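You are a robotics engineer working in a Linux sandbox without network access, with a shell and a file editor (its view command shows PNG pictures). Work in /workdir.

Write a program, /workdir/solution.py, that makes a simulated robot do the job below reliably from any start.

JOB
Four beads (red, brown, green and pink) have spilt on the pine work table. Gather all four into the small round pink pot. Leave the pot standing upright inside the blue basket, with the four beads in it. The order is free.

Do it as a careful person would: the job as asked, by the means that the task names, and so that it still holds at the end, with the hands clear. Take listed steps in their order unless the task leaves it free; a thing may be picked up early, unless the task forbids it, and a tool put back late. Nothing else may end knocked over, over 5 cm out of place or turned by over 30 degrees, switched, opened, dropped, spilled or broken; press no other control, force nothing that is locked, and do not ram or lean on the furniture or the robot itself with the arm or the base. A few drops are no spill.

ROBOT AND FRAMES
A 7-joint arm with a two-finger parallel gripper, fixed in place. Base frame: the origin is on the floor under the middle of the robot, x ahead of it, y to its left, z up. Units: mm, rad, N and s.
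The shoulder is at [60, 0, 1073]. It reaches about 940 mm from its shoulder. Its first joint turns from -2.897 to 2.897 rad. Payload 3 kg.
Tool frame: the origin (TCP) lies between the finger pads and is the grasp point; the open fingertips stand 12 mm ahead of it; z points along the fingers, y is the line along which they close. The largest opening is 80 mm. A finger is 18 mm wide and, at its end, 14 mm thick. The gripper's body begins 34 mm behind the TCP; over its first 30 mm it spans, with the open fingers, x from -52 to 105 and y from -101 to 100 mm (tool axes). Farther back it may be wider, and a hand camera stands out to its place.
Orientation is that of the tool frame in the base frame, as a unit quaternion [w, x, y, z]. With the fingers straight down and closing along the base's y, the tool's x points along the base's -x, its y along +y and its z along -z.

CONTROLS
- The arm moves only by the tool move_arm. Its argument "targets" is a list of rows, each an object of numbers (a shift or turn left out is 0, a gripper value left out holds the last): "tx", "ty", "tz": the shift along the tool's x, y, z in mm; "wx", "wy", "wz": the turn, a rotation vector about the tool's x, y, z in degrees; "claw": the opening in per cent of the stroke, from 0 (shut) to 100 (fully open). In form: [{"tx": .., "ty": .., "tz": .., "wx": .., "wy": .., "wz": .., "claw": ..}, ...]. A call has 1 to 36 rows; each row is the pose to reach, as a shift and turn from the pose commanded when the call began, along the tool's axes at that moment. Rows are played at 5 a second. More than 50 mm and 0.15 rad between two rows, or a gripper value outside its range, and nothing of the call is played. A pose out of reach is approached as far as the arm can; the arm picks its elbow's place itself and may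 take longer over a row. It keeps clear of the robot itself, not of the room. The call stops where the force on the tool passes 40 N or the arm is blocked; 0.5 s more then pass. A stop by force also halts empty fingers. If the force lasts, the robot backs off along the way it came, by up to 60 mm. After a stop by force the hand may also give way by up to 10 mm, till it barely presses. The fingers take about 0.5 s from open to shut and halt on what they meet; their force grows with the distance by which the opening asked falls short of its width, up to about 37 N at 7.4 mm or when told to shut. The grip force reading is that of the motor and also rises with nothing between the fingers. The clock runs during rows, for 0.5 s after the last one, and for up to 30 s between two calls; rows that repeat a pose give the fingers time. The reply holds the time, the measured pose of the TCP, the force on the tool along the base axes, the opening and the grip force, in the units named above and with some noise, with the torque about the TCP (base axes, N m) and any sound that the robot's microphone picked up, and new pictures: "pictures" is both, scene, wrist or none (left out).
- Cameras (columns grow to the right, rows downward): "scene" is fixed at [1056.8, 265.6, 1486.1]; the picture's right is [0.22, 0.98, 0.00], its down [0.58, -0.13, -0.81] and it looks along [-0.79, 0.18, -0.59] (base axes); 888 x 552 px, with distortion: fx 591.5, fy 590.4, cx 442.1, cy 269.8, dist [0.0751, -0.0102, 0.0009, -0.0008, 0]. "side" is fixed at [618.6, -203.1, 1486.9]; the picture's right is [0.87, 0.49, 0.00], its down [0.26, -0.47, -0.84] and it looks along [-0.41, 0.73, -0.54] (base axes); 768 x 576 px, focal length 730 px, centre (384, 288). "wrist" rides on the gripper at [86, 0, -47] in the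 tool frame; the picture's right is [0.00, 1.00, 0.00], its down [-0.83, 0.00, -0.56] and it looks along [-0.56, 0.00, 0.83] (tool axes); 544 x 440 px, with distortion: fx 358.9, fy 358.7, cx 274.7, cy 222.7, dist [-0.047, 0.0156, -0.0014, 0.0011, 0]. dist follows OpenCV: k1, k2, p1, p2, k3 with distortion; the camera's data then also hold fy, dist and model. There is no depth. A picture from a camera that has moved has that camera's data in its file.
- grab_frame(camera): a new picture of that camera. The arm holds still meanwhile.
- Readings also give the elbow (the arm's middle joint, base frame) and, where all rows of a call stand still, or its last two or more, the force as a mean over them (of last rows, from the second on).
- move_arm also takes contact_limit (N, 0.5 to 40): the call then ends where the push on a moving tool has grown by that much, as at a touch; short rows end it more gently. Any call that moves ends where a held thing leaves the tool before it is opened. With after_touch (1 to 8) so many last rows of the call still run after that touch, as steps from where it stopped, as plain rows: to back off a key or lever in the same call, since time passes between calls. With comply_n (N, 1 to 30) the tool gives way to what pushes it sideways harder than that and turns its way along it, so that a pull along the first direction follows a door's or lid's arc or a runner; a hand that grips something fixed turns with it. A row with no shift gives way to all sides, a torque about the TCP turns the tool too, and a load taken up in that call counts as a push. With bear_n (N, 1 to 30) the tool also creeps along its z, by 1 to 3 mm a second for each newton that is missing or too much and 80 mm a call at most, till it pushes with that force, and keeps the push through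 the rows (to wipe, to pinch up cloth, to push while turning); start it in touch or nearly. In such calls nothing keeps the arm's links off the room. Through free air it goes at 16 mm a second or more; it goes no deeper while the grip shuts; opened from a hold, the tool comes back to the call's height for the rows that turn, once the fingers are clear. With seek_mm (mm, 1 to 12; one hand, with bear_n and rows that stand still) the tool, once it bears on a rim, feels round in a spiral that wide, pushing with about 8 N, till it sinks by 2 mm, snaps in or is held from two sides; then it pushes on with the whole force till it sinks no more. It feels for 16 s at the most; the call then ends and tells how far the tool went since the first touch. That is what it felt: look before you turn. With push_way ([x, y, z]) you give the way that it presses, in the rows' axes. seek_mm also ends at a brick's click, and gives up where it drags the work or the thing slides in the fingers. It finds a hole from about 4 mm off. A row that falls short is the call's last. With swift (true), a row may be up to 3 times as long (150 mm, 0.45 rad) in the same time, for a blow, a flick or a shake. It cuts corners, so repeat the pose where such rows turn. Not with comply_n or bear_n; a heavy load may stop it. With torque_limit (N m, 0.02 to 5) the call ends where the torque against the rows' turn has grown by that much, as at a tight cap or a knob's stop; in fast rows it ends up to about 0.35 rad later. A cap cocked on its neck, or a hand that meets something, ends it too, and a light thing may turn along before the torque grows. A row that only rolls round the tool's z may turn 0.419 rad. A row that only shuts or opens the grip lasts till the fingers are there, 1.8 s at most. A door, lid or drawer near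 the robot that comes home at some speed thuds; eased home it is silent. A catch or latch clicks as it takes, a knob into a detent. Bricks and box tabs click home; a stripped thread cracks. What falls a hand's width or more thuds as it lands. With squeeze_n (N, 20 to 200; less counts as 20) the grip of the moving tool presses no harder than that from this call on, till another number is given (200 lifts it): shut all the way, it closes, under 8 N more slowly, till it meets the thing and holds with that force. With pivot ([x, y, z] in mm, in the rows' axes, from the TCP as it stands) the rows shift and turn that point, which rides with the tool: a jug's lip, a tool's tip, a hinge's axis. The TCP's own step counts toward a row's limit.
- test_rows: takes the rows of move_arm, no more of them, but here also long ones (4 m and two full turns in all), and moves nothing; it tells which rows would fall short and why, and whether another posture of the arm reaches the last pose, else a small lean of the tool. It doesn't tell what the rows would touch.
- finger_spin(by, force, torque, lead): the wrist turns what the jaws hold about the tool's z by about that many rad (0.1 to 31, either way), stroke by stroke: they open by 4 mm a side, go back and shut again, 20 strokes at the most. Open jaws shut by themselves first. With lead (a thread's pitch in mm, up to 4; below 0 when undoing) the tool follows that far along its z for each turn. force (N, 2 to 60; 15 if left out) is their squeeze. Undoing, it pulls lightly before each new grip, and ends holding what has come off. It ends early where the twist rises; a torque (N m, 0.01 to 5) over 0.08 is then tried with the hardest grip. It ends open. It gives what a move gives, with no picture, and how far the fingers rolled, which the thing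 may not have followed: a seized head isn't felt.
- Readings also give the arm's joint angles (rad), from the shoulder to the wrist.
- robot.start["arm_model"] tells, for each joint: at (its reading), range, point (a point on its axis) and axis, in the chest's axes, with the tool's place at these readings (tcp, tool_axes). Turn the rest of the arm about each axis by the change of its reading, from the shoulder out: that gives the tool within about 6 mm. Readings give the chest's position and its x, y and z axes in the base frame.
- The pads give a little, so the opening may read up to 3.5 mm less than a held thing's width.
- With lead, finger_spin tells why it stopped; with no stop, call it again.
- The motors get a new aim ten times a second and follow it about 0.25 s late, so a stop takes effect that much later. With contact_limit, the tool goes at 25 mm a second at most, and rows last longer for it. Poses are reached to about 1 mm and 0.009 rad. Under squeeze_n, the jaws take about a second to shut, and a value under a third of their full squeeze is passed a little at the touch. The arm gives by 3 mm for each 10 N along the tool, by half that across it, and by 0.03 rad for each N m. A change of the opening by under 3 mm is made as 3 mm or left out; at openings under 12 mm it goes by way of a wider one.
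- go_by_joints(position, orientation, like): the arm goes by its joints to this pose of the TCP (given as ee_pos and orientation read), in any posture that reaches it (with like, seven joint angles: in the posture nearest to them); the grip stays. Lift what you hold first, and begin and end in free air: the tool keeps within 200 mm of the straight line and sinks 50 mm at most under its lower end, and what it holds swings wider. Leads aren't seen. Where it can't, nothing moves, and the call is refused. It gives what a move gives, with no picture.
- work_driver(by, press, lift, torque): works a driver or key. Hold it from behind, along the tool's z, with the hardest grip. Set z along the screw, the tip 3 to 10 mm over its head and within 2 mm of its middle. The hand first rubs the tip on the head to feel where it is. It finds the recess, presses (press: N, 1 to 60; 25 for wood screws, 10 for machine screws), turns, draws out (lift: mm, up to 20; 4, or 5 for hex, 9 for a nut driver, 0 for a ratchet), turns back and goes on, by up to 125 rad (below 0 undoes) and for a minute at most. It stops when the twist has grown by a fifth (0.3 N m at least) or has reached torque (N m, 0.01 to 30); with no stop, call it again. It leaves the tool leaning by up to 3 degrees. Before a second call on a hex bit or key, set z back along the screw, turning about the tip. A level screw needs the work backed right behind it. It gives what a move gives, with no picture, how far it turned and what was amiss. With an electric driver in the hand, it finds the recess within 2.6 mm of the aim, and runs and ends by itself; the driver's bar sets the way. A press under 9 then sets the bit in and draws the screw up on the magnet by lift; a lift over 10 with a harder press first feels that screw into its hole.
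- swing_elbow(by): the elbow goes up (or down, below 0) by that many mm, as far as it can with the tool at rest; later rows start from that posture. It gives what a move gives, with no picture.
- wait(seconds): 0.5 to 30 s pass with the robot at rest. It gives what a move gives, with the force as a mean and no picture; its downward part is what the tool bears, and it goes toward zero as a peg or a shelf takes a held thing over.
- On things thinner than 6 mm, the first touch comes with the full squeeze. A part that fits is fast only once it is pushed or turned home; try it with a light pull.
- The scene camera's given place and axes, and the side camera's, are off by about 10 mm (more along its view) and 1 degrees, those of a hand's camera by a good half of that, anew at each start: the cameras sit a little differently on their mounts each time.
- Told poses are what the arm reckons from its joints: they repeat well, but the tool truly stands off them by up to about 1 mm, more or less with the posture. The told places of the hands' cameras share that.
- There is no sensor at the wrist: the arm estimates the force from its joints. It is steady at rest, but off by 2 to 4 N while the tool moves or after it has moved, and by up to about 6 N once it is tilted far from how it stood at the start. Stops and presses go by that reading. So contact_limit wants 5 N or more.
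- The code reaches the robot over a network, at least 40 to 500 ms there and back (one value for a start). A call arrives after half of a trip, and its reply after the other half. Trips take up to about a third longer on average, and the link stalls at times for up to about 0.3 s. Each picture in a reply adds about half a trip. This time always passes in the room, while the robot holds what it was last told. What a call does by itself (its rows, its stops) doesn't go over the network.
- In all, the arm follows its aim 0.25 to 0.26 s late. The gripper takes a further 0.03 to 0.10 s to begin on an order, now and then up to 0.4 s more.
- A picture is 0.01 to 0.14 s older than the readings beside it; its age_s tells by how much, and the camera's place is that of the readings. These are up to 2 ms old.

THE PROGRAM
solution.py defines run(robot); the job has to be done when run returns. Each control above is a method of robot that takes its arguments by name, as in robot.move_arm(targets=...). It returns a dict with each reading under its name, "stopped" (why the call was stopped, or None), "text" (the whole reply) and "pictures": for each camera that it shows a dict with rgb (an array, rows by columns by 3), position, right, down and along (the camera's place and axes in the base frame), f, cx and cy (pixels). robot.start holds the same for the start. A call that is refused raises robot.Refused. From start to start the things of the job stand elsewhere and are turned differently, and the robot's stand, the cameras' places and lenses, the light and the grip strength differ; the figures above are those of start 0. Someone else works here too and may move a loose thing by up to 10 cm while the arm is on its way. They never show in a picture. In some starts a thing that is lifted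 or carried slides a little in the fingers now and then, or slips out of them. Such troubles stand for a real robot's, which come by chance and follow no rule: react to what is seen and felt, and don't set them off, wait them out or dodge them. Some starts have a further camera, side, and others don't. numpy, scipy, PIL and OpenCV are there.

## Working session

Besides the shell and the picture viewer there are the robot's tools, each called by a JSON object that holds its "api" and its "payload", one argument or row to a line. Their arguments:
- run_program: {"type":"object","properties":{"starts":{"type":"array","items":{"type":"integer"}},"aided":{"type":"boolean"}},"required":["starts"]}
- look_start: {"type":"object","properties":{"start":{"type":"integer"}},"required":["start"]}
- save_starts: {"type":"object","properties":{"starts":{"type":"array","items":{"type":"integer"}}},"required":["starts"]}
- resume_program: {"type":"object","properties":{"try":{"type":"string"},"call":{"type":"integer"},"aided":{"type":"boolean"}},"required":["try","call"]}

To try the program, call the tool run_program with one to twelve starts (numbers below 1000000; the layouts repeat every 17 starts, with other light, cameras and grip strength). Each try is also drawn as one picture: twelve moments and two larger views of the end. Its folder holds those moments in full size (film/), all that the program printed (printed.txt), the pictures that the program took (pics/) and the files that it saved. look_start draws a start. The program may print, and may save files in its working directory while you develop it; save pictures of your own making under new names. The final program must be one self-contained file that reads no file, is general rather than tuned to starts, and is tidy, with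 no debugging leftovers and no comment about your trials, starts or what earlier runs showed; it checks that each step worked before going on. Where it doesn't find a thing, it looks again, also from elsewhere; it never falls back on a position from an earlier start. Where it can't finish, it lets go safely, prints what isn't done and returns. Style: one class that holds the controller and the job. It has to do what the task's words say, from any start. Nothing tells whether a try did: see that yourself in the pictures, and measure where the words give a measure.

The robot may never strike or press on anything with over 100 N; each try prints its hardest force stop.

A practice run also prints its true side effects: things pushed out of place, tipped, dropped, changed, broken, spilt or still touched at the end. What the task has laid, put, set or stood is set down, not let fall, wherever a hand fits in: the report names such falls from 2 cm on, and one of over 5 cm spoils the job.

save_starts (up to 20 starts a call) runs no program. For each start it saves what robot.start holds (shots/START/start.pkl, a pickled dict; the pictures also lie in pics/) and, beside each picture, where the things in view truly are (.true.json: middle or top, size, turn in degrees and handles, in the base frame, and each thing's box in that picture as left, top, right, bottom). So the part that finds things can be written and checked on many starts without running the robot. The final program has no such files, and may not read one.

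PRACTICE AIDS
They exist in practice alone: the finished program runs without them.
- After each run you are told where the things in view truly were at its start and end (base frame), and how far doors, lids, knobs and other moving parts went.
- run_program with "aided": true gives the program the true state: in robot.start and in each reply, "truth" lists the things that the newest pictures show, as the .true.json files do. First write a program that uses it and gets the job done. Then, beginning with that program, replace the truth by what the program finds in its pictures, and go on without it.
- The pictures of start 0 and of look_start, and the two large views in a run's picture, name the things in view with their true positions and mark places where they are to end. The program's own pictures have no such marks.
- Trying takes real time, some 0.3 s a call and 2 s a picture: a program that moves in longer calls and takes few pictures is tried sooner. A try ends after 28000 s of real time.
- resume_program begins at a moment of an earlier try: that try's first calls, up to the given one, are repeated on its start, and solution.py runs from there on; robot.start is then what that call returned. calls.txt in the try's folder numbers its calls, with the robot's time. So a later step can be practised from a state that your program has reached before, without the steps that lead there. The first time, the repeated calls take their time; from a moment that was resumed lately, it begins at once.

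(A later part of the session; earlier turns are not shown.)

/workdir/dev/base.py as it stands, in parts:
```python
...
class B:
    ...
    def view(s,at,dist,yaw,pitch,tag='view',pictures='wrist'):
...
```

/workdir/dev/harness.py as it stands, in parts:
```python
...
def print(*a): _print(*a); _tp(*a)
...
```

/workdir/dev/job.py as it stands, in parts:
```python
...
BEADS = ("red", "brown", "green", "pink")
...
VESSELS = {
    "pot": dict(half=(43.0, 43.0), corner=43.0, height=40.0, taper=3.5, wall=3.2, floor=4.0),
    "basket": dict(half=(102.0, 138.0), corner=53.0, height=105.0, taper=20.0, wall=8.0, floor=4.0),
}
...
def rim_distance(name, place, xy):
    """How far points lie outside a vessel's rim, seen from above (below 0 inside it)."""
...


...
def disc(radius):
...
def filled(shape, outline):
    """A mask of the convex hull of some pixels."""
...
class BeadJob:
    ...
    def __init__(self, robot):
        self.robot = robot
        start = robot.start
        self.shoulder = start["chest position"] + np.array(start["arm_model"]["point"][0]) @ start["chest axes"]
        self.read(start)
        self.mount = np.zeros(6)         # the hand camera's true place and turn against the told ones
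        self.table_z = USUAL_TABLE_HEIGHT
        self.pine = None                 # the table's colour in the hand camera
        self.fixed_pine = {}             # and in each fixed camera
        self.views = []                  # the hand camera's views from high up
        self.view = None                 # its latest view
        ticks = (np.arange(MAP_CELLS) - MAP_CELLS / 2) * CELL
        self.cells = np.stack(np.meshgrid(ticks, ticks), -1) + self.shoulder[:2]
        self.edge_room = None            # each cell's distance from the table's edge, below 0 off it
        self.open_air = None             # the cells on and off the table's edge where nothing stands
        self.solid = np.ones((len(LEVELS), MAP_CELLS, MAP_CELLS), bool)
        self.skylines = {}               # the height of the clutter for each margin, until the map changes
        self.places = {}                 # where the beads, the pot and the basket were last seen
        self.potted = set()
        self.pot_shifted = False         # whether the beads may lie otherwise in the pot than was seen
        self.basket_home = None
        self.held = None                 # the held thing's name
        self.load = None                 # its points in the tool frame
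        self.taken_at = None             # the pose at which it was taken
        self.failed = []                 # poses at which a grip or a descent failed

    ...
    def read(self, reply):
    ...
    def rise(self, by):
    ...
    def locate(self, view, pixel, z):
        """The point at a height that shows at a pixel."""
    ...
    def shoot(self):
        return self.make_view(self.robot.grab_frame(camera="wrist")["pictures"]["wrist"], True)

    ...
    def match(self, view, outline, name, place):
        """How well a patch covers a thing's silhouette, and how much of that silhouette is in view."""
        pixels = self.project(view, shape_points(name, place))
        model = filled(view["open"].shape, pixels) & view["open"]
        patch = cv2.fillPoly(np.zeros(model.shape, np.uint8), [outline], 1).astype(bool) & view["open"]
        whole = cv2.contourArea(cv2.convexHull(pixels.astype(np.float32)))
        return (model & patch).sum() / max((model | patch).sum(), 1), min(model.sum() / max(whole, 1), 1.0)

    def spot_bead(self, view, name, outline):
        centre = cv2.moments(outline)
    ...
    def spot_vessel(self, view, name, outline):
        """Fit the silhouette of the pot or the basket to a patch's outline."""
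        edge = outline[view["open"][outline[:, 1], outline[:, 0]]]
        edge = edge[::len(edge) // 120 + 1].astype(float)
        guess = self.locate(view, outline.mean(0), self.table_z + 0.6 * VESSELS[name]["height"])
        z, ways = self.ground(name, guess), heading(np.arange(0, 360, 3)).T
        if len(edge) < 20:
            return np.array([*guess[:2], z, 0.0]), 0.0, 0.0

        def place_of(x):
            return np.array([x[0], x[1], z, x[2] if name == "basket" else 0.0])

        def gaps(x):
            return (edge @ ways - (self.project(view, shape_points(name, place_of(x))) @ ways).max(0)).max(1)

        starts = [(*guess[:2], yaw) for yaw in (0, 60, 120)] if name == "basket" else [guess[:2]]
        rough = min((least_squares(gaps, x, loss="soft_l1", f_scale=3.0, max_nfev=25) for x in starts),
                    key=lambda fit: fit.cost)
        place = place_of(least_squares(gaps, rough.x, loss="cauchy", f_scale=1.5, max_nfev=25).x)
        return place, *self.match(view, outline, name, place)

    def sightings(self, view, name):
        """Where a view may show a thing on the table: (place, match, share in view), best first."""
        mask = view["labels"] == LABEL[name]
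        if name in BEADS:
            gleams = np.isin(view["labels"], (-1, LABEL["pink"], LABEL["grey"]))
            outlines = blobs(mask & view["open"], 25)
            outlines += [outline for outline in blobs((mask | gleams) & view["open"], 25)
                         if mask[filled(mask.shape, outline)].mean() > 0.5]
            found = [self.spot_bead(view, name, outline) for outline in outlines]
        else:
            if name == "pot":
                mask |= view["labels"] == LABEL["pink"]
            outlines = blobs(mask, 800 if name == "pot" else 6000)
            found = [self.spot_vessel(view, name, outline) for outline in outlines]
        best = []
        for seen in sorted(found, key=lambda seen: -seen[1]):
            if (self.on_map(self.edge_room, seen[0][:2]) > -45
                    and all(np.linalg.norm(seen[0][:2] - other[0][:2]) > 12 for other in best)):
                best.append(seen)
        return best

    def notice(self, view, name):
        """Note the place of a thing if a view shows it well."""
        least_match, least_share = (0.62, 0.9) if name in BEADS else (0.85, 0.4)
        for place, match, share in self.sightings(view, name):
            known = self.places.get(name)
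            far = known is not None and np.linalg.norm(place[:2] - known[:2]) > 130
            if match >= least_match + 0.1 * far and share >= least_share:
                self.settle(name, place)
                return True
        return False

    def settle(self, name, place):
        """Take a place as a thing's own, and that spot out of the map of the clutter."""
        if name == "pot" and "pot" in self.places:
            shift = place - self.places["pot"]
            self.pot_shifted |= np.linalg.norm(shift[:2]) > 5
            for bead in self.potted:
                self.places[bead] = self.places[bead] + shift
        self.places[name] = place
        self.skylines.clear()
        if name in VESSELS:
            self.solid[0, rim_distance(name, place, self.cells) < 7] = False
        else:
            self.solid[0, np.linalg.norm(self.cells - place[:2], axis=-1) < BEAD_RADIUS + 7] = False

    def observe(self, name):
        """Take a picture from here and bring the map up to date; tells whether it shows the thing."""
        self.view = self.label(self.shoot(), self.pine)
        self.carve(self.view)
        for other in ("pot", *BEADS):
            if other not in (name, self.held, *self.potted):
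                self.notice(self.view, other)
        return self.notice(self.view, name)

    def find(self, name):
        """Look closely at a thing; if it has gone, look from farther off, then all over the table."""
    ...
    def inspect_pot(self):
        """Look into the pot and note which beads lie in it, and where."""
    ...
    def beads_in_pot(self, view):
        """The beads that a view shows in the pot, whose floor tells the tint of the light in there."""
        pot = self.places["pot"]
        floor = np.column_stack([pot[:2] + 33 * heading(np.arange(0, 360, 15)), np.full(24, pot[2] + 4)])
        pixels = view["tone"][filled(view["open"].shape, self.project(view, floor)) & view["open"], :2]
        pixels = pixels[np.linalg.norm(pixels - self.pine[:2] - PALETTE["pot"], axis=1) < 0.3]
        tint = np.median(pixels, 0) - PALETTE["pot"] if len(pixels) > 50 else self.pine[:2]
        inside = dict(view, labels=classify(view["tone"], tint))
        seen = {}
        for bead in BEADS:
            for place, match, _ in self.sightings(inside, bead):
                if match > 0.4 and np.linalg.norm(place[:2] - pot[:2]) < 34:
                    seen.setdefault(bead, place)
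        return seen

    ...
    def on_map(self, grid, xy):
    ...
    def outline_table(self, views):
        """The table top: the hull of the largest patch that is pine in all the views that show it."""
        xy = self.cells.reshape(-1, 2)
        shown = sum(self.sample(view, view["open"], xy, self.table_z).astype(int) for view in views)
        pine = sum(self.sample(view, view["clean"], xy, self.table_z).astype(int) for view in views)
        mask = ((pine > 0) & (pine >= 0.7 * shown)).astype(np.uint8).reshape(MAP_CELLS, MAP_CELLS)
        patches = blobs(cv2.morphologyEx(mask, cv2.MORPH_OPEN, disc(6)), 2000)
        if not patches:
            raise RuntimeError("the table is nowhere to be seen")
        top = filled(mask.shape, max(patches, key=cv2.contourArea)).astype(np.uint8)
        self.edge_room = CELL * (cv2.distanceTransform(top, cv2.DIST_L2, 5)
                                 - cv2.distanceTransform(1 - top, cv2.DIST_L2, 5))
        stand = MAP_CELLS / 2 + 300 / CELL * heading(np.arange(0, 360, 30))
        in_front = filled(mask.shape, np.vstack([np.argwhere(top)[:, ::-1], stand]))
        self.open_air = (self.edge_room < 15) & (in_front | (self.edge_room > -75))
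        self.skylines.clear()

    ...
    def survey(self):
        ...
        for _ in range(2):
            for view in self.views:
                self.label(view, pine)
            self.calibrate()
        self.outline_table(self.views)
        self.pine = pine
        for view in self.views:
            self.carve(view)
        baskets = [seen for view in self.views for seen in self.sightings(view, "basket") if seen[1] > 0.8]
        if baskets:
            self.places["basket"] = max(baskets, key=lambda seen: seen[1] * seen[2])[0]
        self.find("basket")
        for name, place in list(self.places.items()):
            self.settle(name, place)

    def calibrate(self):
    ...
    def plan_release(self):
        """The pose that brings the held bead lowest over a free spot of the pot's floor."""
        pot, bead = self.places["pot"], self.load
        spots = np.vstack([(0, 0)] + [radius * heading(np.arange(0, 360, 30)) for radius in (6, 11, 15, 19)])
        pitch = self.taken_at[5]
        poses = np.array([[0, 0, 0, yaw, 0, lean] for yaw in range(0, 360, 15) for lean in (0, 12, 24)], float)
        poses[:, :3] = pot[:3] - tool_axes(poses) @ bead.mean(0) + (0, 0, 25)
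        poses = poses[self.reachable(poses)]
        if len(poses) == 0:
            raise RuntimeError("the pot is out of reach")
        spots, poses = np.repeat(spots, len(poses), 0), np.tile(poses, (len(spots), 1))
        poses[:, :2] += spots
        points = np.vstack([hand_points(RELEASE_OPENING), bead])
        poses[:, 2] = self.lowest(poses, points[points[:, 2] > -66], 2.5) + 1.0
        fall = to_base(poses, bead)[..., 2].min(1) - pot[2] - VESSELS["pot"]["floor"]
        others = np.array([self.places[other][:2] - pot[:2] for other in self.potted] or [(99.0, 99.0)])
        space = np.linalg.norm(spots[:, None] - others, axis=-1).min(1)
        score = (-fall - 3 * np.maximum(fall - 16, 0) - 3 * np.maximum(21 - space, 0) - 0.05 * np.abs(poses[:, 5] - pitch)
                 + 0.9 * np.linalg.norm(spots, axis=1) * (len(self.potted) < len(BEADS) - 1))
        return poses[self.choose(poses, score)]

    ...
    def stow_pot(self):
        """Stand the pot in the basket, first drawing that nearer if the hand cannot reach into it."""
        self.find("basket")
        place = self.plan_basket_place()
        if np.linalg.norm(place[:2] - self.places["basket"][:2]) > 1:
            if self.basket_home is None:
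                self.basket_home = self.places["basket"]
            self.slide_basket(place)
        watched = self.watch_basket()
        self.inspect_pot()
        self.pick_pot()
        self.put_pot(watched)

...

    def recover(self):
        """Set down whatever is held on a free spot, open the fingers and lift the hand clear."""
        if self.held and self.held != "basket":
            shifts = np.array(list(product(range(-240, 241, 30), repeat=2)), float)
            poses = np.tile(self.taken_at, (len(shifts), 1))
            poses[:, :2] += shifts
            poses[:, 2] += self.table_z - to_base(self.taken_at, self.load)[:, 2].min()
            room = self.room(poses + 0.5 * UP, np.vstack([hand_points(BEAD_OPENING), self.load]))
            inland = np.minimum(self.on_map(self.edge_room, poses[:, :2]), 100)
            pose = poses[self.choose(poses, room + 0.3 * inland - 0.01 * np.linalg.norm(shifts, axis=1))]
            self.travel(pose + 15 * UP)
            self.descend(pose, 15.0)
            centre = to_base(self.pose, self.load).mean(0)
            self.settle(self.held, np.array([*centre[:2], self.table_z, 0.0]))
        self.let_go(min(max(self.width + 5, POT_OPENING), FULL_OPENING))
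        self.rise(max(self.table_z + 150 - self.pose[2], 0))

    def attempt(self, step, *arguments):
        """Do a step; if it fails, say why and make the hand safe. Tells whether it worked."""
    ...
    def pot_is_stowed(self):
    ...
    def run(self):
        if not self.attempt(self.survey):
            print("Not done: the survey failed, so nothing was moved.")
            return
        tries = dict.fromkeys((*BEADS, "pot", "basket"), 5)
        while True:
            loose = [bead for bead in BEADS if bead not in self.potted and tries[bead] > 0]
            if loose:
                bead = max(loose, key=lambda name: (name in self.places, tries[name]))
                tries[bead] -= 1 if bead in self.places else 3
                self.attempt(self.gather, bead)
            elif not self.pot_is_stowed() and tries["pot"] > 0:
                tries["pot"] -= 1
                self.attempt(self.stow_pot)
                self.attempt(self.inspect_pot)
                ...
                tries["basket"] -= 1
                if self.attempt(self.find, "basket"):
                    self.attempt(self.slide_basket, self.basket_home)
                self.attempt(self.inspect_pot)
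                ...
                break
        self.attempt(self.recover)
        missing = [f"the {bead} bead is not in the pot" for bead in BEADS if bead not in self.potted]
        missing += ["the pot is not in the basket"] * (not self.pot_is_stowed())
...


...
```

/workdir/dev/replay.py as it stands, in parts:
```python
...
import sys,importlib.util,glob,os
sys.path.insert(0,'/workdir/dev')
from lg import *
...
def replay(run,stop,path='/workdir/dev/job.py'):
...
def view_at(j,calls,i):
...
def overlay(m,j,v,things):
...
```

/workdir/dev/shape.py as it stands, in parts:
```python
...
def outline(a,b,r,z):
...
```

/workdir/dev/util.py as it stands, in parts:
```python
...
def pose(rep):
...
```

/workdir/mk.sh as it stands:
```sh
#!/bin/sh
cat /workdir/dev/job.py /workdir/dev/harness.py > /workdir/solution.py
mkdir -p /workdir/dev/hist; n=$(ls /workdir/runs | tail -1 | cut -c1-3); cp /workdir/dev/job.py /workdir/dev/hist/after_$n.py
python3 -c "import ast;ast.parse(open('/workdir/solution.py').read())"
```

View /workdir/pics/o.png

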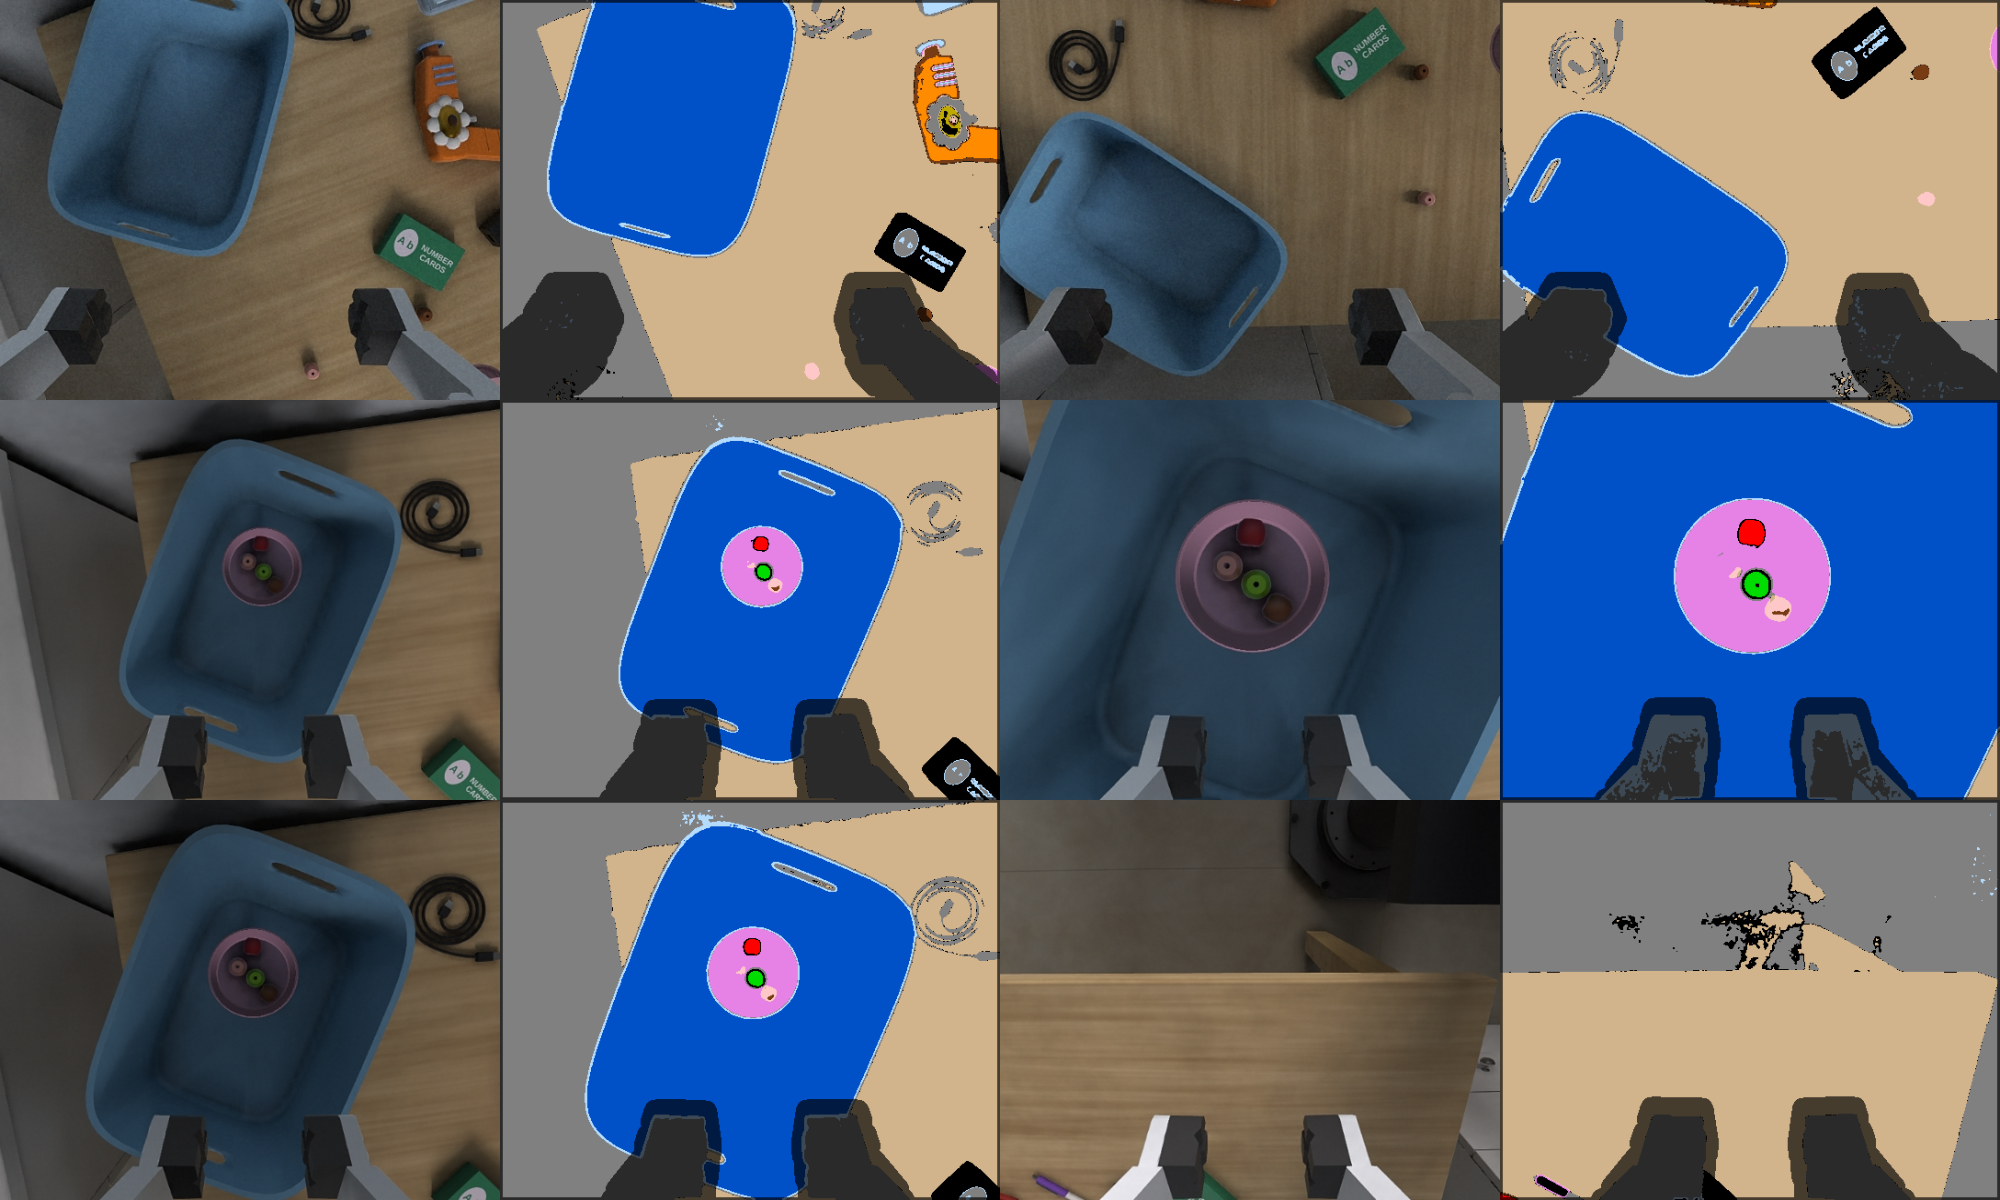

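```bash
cd /workdir && grep -B3 -A3 Setback runs/012_start37/trace.txt runs/012_start41/trace.txt | cut -c1-220; cat > /tmp/t.py <<'EOF'
import sys; sys.path.insert(0,'/workdir/dev')
from replay import *
ims=[]
m,j,calls=replay('12_39',114)
for i in [k for k in range(110,135) if calls[k][0]=='grab_frame'][:4]:
    n='pot'
    v=view_at(j,calls,i) ; s=j.sightings(v,n); print(i,j.pose,[(p,round(a,2),round(b,2)) for p,a,b in s])
    ims.append(overlay(m,j,v,[(n,p) for p,_,_ in s[:1]]))
ims=[cv2.resize(i,(1000,400)) for i in ims]
cv2.imwrite('/workdir/pics/o.png',np.vstack([np.hstack(ims[k:k+2]) for k in range(0,4,2)]))
EOF
python3 /tmp/t.py
```

```text
runs/012_start37/trace.txt-  [56 t=123.4] take brown [597.6 474.5 774.  149.8   0.2  -0.4] 17.8 [597.5 474.4 760.2   0. ]
runs/012_start37/trace.txt-  [63] let_go [617.1 361.4 783.3  -0.3  -0.   12.2]
runs/012_start37/trace.txt-  [66] in pot [626.4 362.2 760.2   0. ] {'brown': array([-14.6,  -0.1]), 'red': array([10.7, -0. ])}
runs/012_start37/trace.txt:Setback: the green bead is not under the hand.
runs/012_start37/trace.txt-  [74] let_go [ 64.2 400.1 816.4   0.3  -0.5   0.1]
runs/012_start37/trace.txt-  [85 t=179.7] take pink [266.5 576.8 773.9 135.3   0.1   0. ] 18.1 [266.7 576.4 760.2   0. ]
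runs/012_start37/trace.txt-  [92] let_go [626.  377.3 795.1  89.8   0.1   0.2]
--
runs/012_start41/trace.txt-  [56 t=129.2] take brown [ 695.4  328.8  774.  -150.     0.1    0.2] 18.2 [696.2 328.3 759.9   0. ]
runs/012_start41/trace.txt-  [62] let_go [ 735.8  436.5  795.1 -149.6    0.2   12. ]
runs/012_start41/trace.txt-  [65] in pot [747.2 441.3 759.9   0. ] {'red': array([22.6, 13.1]), 'brown': array([-4.8, -1.9])}
runs/012_start41/trace.txt:Setback: the fingers missed the green bead.
runs/012_start41/trace.txt-  [76] let_go [ 614.5  311.   774.2 -149.7    0.2   -0.2]
runs/012_start41/trace.txt-  [86 t=178.7] take pink [ 304.9  332.7  773.8 -120.3   -0.1    0.2] 17.1 [305.3 332.6 759.9   0. ]
runs/012_start41/trace.txt-  [103] let_go [ 756.1  442.2  795.  -179.6    0.2   24.1]
Setback: the pink bead slipped out of the fingers.
halt stop
112 [738.1 445.3 824.7 150.3  -0.3  11.9] [(array([736.1, 438.9, 760.5,   0. ]), np.float64(0.84), np.float64(0.66))]
114 [705.7 454.5 901.3 152.9   0.   30.1] [(array([736.1, 438.9, 760.5,   0. ]), np.float64(0.99), 1.0), (array([657.6, 481.5, 760.5,   0. ]), 0.0, 0.0)]
117 [737.5 444.4 824.2 150.2   0.1  11.9] [(array([736. , 438.9, 760.5,   0. ]), np.float64(0.84), np.float64(0.66))]
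119 [705.7 454.7 901.4 152.8  -0.2  30.3] [(array([735.8, 438.8, 760.5,   0. ]), np.float64(0.99), 1.0), (array([658.3, 482.1, 760.5,   0. ]), 0.0, 0.0)]
```

View /workdir/pics/o.png

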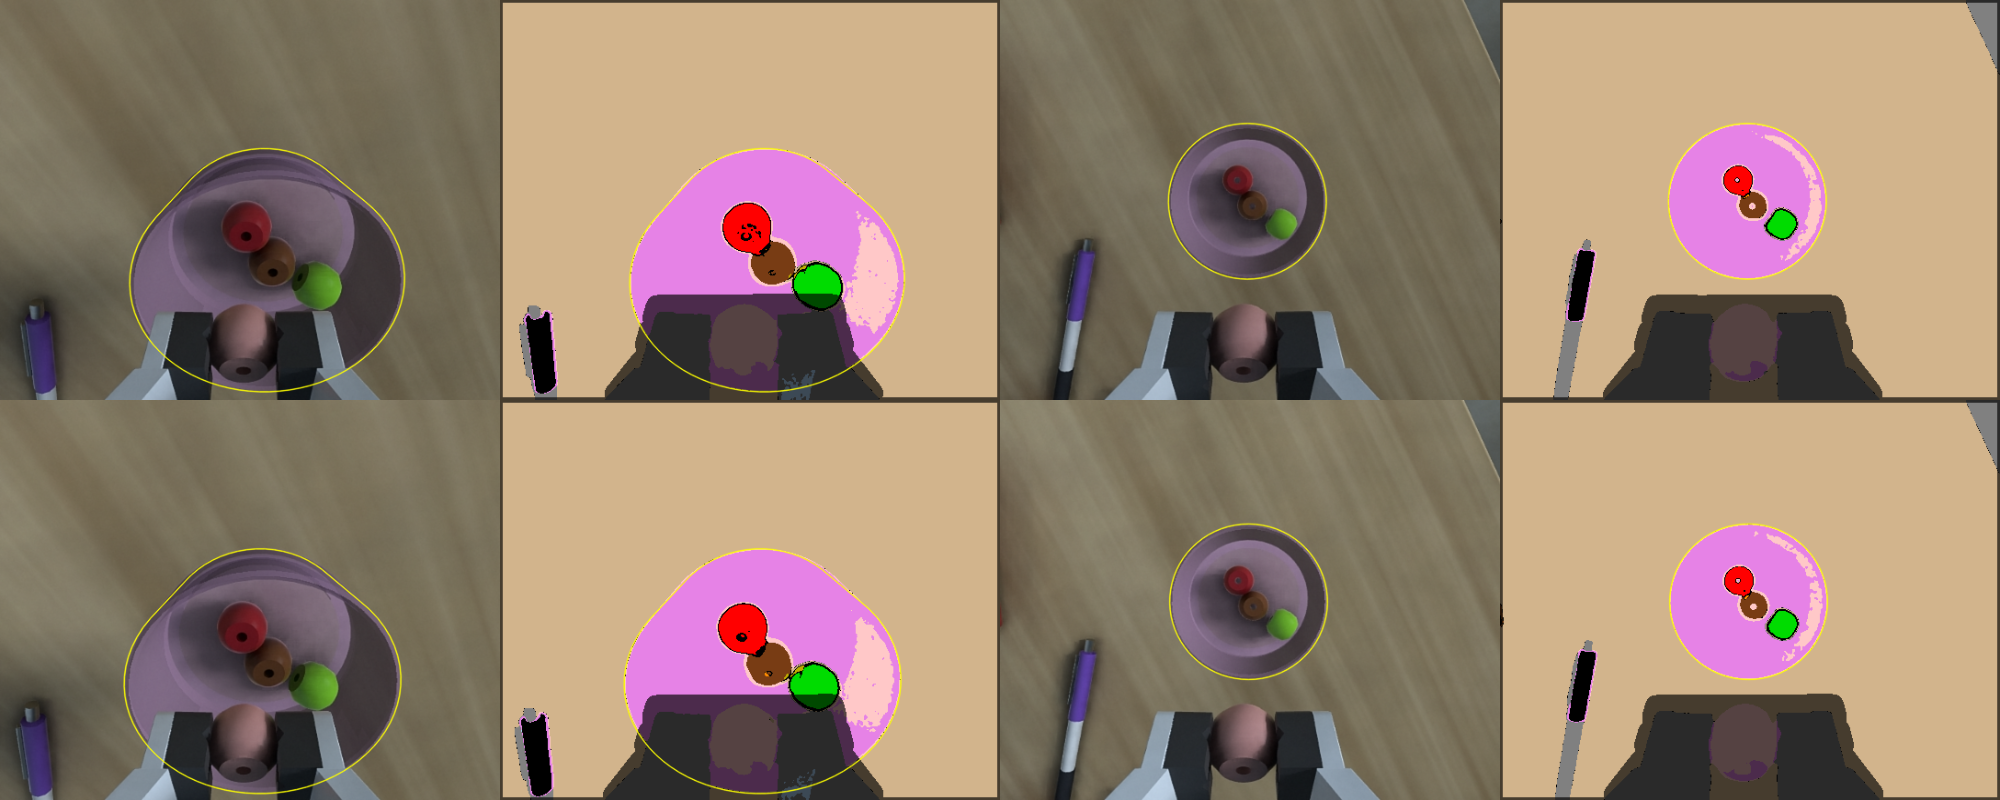

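```bash
cd /workdir && cat > dev/ed.py <<'EOF'
class Ed:
    def __init__(s,p='/workdir/dev/job.py'): s.p=p; s.s=open(p).read()
    def __call__(s,a,b,n=1):
        assert s.s.count(a)==n,(s.s.count(a),a)
        s.s=s.s.replace(a,b)
    def save(s): open(s.p,'w').write(s.s)
EOF
python3 - <<'EOF'
import sys; sys.path.insert(0,'/workdir/dev')
from ed import Ed
rep=Ed()
rep('''        edge = outline[view["open"][outline[:, 1], outline[:, 0]]]
        edge = edge[::len(edge) // 120 + 1].astype(float)
        guess = self.locate(view, outline.mean(0), self.table_z + 0.6 * VESSELS[name]["height"])
''','''        hull = filled(view["open"].shape, outline)
        border = view["open"] & (cv2.erode(hull.astype(np.uint8), disc(4)) == 0)
        edge = outline[border[outline[:, 1], outline[:, 0]]]
        edge = edge[::len(edge) // 120 + 1].astype(float)
        guess = self.locate(view, outline.mean(0), self.table_z + 0.6 * VESSELS[name]["height"])
''')
rep('''        patch = cv2.fillPoly(np.zeros(model.shape, np.uint8), [outline], 1).astype(bool) & view["open"]
        whole = cv2.contourArea(cv2.convexHull(pixels.astype(np.float32)))
''','''        patch = cv2.fillPoly(np.zeros(model.shape, np.uint8), [outline], 1).astype(bool) & view["open"]
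        if name in VESSELS:
            patch |= model & filled(model.shape, outline)
        whole = cv2.contourArea(cv2.convexHull(pixels.astype(np.float32)))
''')
rep('''            if (self.on_map(self.edge_room, seen[0][:2]) > -45
''','''            if (self.on_map(self.edge_room, seen[0][:2]) > (-150 if name == "basket" else -45)
''')
rep('''        top = filled(mask.shape, max(patches, key=cv2.contourArea)).astype(np.uint8)
        self.edge_room''','''        self.set_table(max(patches, key=cv2.contourArea))

    def set_table(self, cells):
        """Take the hull of some cells (column, row) as the table top."""
        top = filled(self.solid[0].shape, cells).astype(np.uint8)
        self.edge_room''')
rep('''        in_front = filled(mask.shape, np.vstack([np.argwhere(top)[:, ::-1], stand]))
''','''        in_front = filled(top.shape, np.vstack([cells, stand]))
''')
rep('''        self.places[name] = place
        self.skylines.clear()
''','''        self.places[name] = place
        if name == "basket":
            foot = rim_distance(name, place, self.cells) < -VESSELS[name]["taper"] - 15
            self.set_table(np.argwhere(foot | (self.edge_room > 0))[:, ::-1])
        self.skylines.clear()
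''')
rep('''            self.places["basket"] = max(baskets, key=lambda seen: seen[1] * seen[2])[0]
        self.find("basket")
        for name, place in list(self.places.items()):
            self.settle(name, place)
''','''            self.places["basket"] = max(baskets, key=lambda seen: seen[1] * seen[2])[0]
        for name, place in list(self.places.items()):
            self.settle(name, place)
''')
rep('''        for other in ("pot", *BEADS):
            if other not in''','''        for other in (*VESSELS, *BEADS):
            if other not in''')
rep('''        for place, match, share in self.sightings(view, name):
            known = self.places.get(name)
''','''        for place, match, share in self.sightings(view, name):
            known = self.places.get(name)
''')
rep('''                if match > 0.4 and np.linalg.norm(place[:2] - pot[:2]) < 34:''','''                if match > 0.4 and np.linalg.norm(place[:2] - pot[:2]) < 31:''')
rep('''for lean in (0, 12, 24)], float)''','''for lean in (0, 6, 12, 18, 24)], float)''')
rep('''        """Stand the pot in the basket, first drawing that nearer if the hand cannot reach into it."""
        self.find("basket")
''','''        """Stand the pot in the basket, first drawing that nearer if the hand cannot reach into it."""
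        if "pot" not in self.places:
            self.inspect_pot()
        if self.pot_is_stowed():
            return
        self.find("basket")
''')
rep.save()
EOF
grep -n "def notice" -A14 dev/job.py
```

```text
493:    def notice(self, view, name):
494-        """Note the place of a thing if a view shows it well."""
495-        least_match, least_share = (0.62, 0.9) if name in BEADS else (0.85, 0.4)
496-        for place, match, share in self.sightings(view, name):
497-            known = self.places.get(name)
498-            far = known is not None and np.linalg.norm(place[:2] - known[:2]) > 130
499-            if match >= least_match + 0.1 * far and share >= least_share:
500-                self.settle(name, place)
501-                return True
502-        return False
503-
504-    def settle(self, name, place):
505-        """Take a place as a thing's own, and that spot out of the map of the clutter."""
506-        if name == "pot" and "pot" in self.places:
507-            shift = place - self.places["pot"]
```

```bash
cd /workdir && python3 - <<'EOF'
import sys; sys.path.insert(0,'/workdir/dev')
from ed import Ed
rep=Ed()
rep('''        baskets = [seen for view in self.views for seen in self.sightings(view, "basket") if seen[1] > 0.8]
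        if baskets:
            self.places["basket"] = max(baskets, key=lambda seen: seen[1] * seen[2])[0]
        for name, place in list(self.places.items()):
            self.settle(name, place)
''','''        for name, place in list(self.places.items()):
            self.settle(name, place)
        baskets = [seen for view in self.views for seen in self.sightings(view, "basket") if seen[1] > 0.8]
        if baskets:
            self.places["basket"] = max(baskets, key=lambda seen: seen[1] * seen[2])[0]
''')
rep('''        tries = dict.fromkeys(''','''        self.attempt(self.find, "basket")
        tries = dict.fromkeys(''')
rep('''            foot = rim_distance(name, place, self.cells) < -VESSELS[name]["taper"] - 15
            self.set_table(np.argwhere(foot | (self.edge_room > 0))[:, ::-1])
''','''            foot = rim_distance(name, place, self.cells) < -VESSELS[name]["taper"] - 15
            self.set_table(np.vstack([self.table_corners, np.argwhere(foot)[:, ::-1]]))
''')
rep('''        top = filled(self.solid[0].shape, cells).astype(np.uint8)
''','''        self.table_corners = cv2.convexHull(cells.astype(np.int32))[:, 0]
        top = filled(self.solid[0].shape, self.table_corners).astype(np.uint8)
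''')
rep('''np.vstack([cells, stand])''','''np.vstack([self.table_corners, stand])''')
rep('''        self.edge_room = None  ''','''        self.table_corners = None        # the cells (column, row) at the corners of the table's outline
        self.edge_room = None  ''')
rep('''    def notice(self, view, name):
        """Note the place of a thing if a view shows it well."""
        least_match, least_share = (0.62, 0.9) if name in BEADS else (0.85, 0.4)
''','''    def notice(self, view, name, sought):
        """Note the place of a thing if a view shows it well; of a vessel that is sought, a part will do."""
        least_match, least_share = (0.62, 0.9) if name in BEADS else (0.85, 0.4 if sought else 0.8)
''')
rep('''                self.notice(self.view, other)
        return self.notice(self.view, name)
''','''                self.notice(self.view, other, False)
        return self.notice(self.view, name, True)
''')
rep('''        self.attempt(self.recover)
        missing''','''        self.attempt(self.recover, 250.0)
        missing''')
rep('''    def recover(self):
''','''    def recover(self, height=150.0):
''')
rep('''        self.rise(max(self.table_z + 150 - self.pose[2], 0))''','''        self.rise(max(self.table_z + height - self.pose[2], 0))''')
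rep.save()
EOF
./mk.sh
```

```text
(no output)
```

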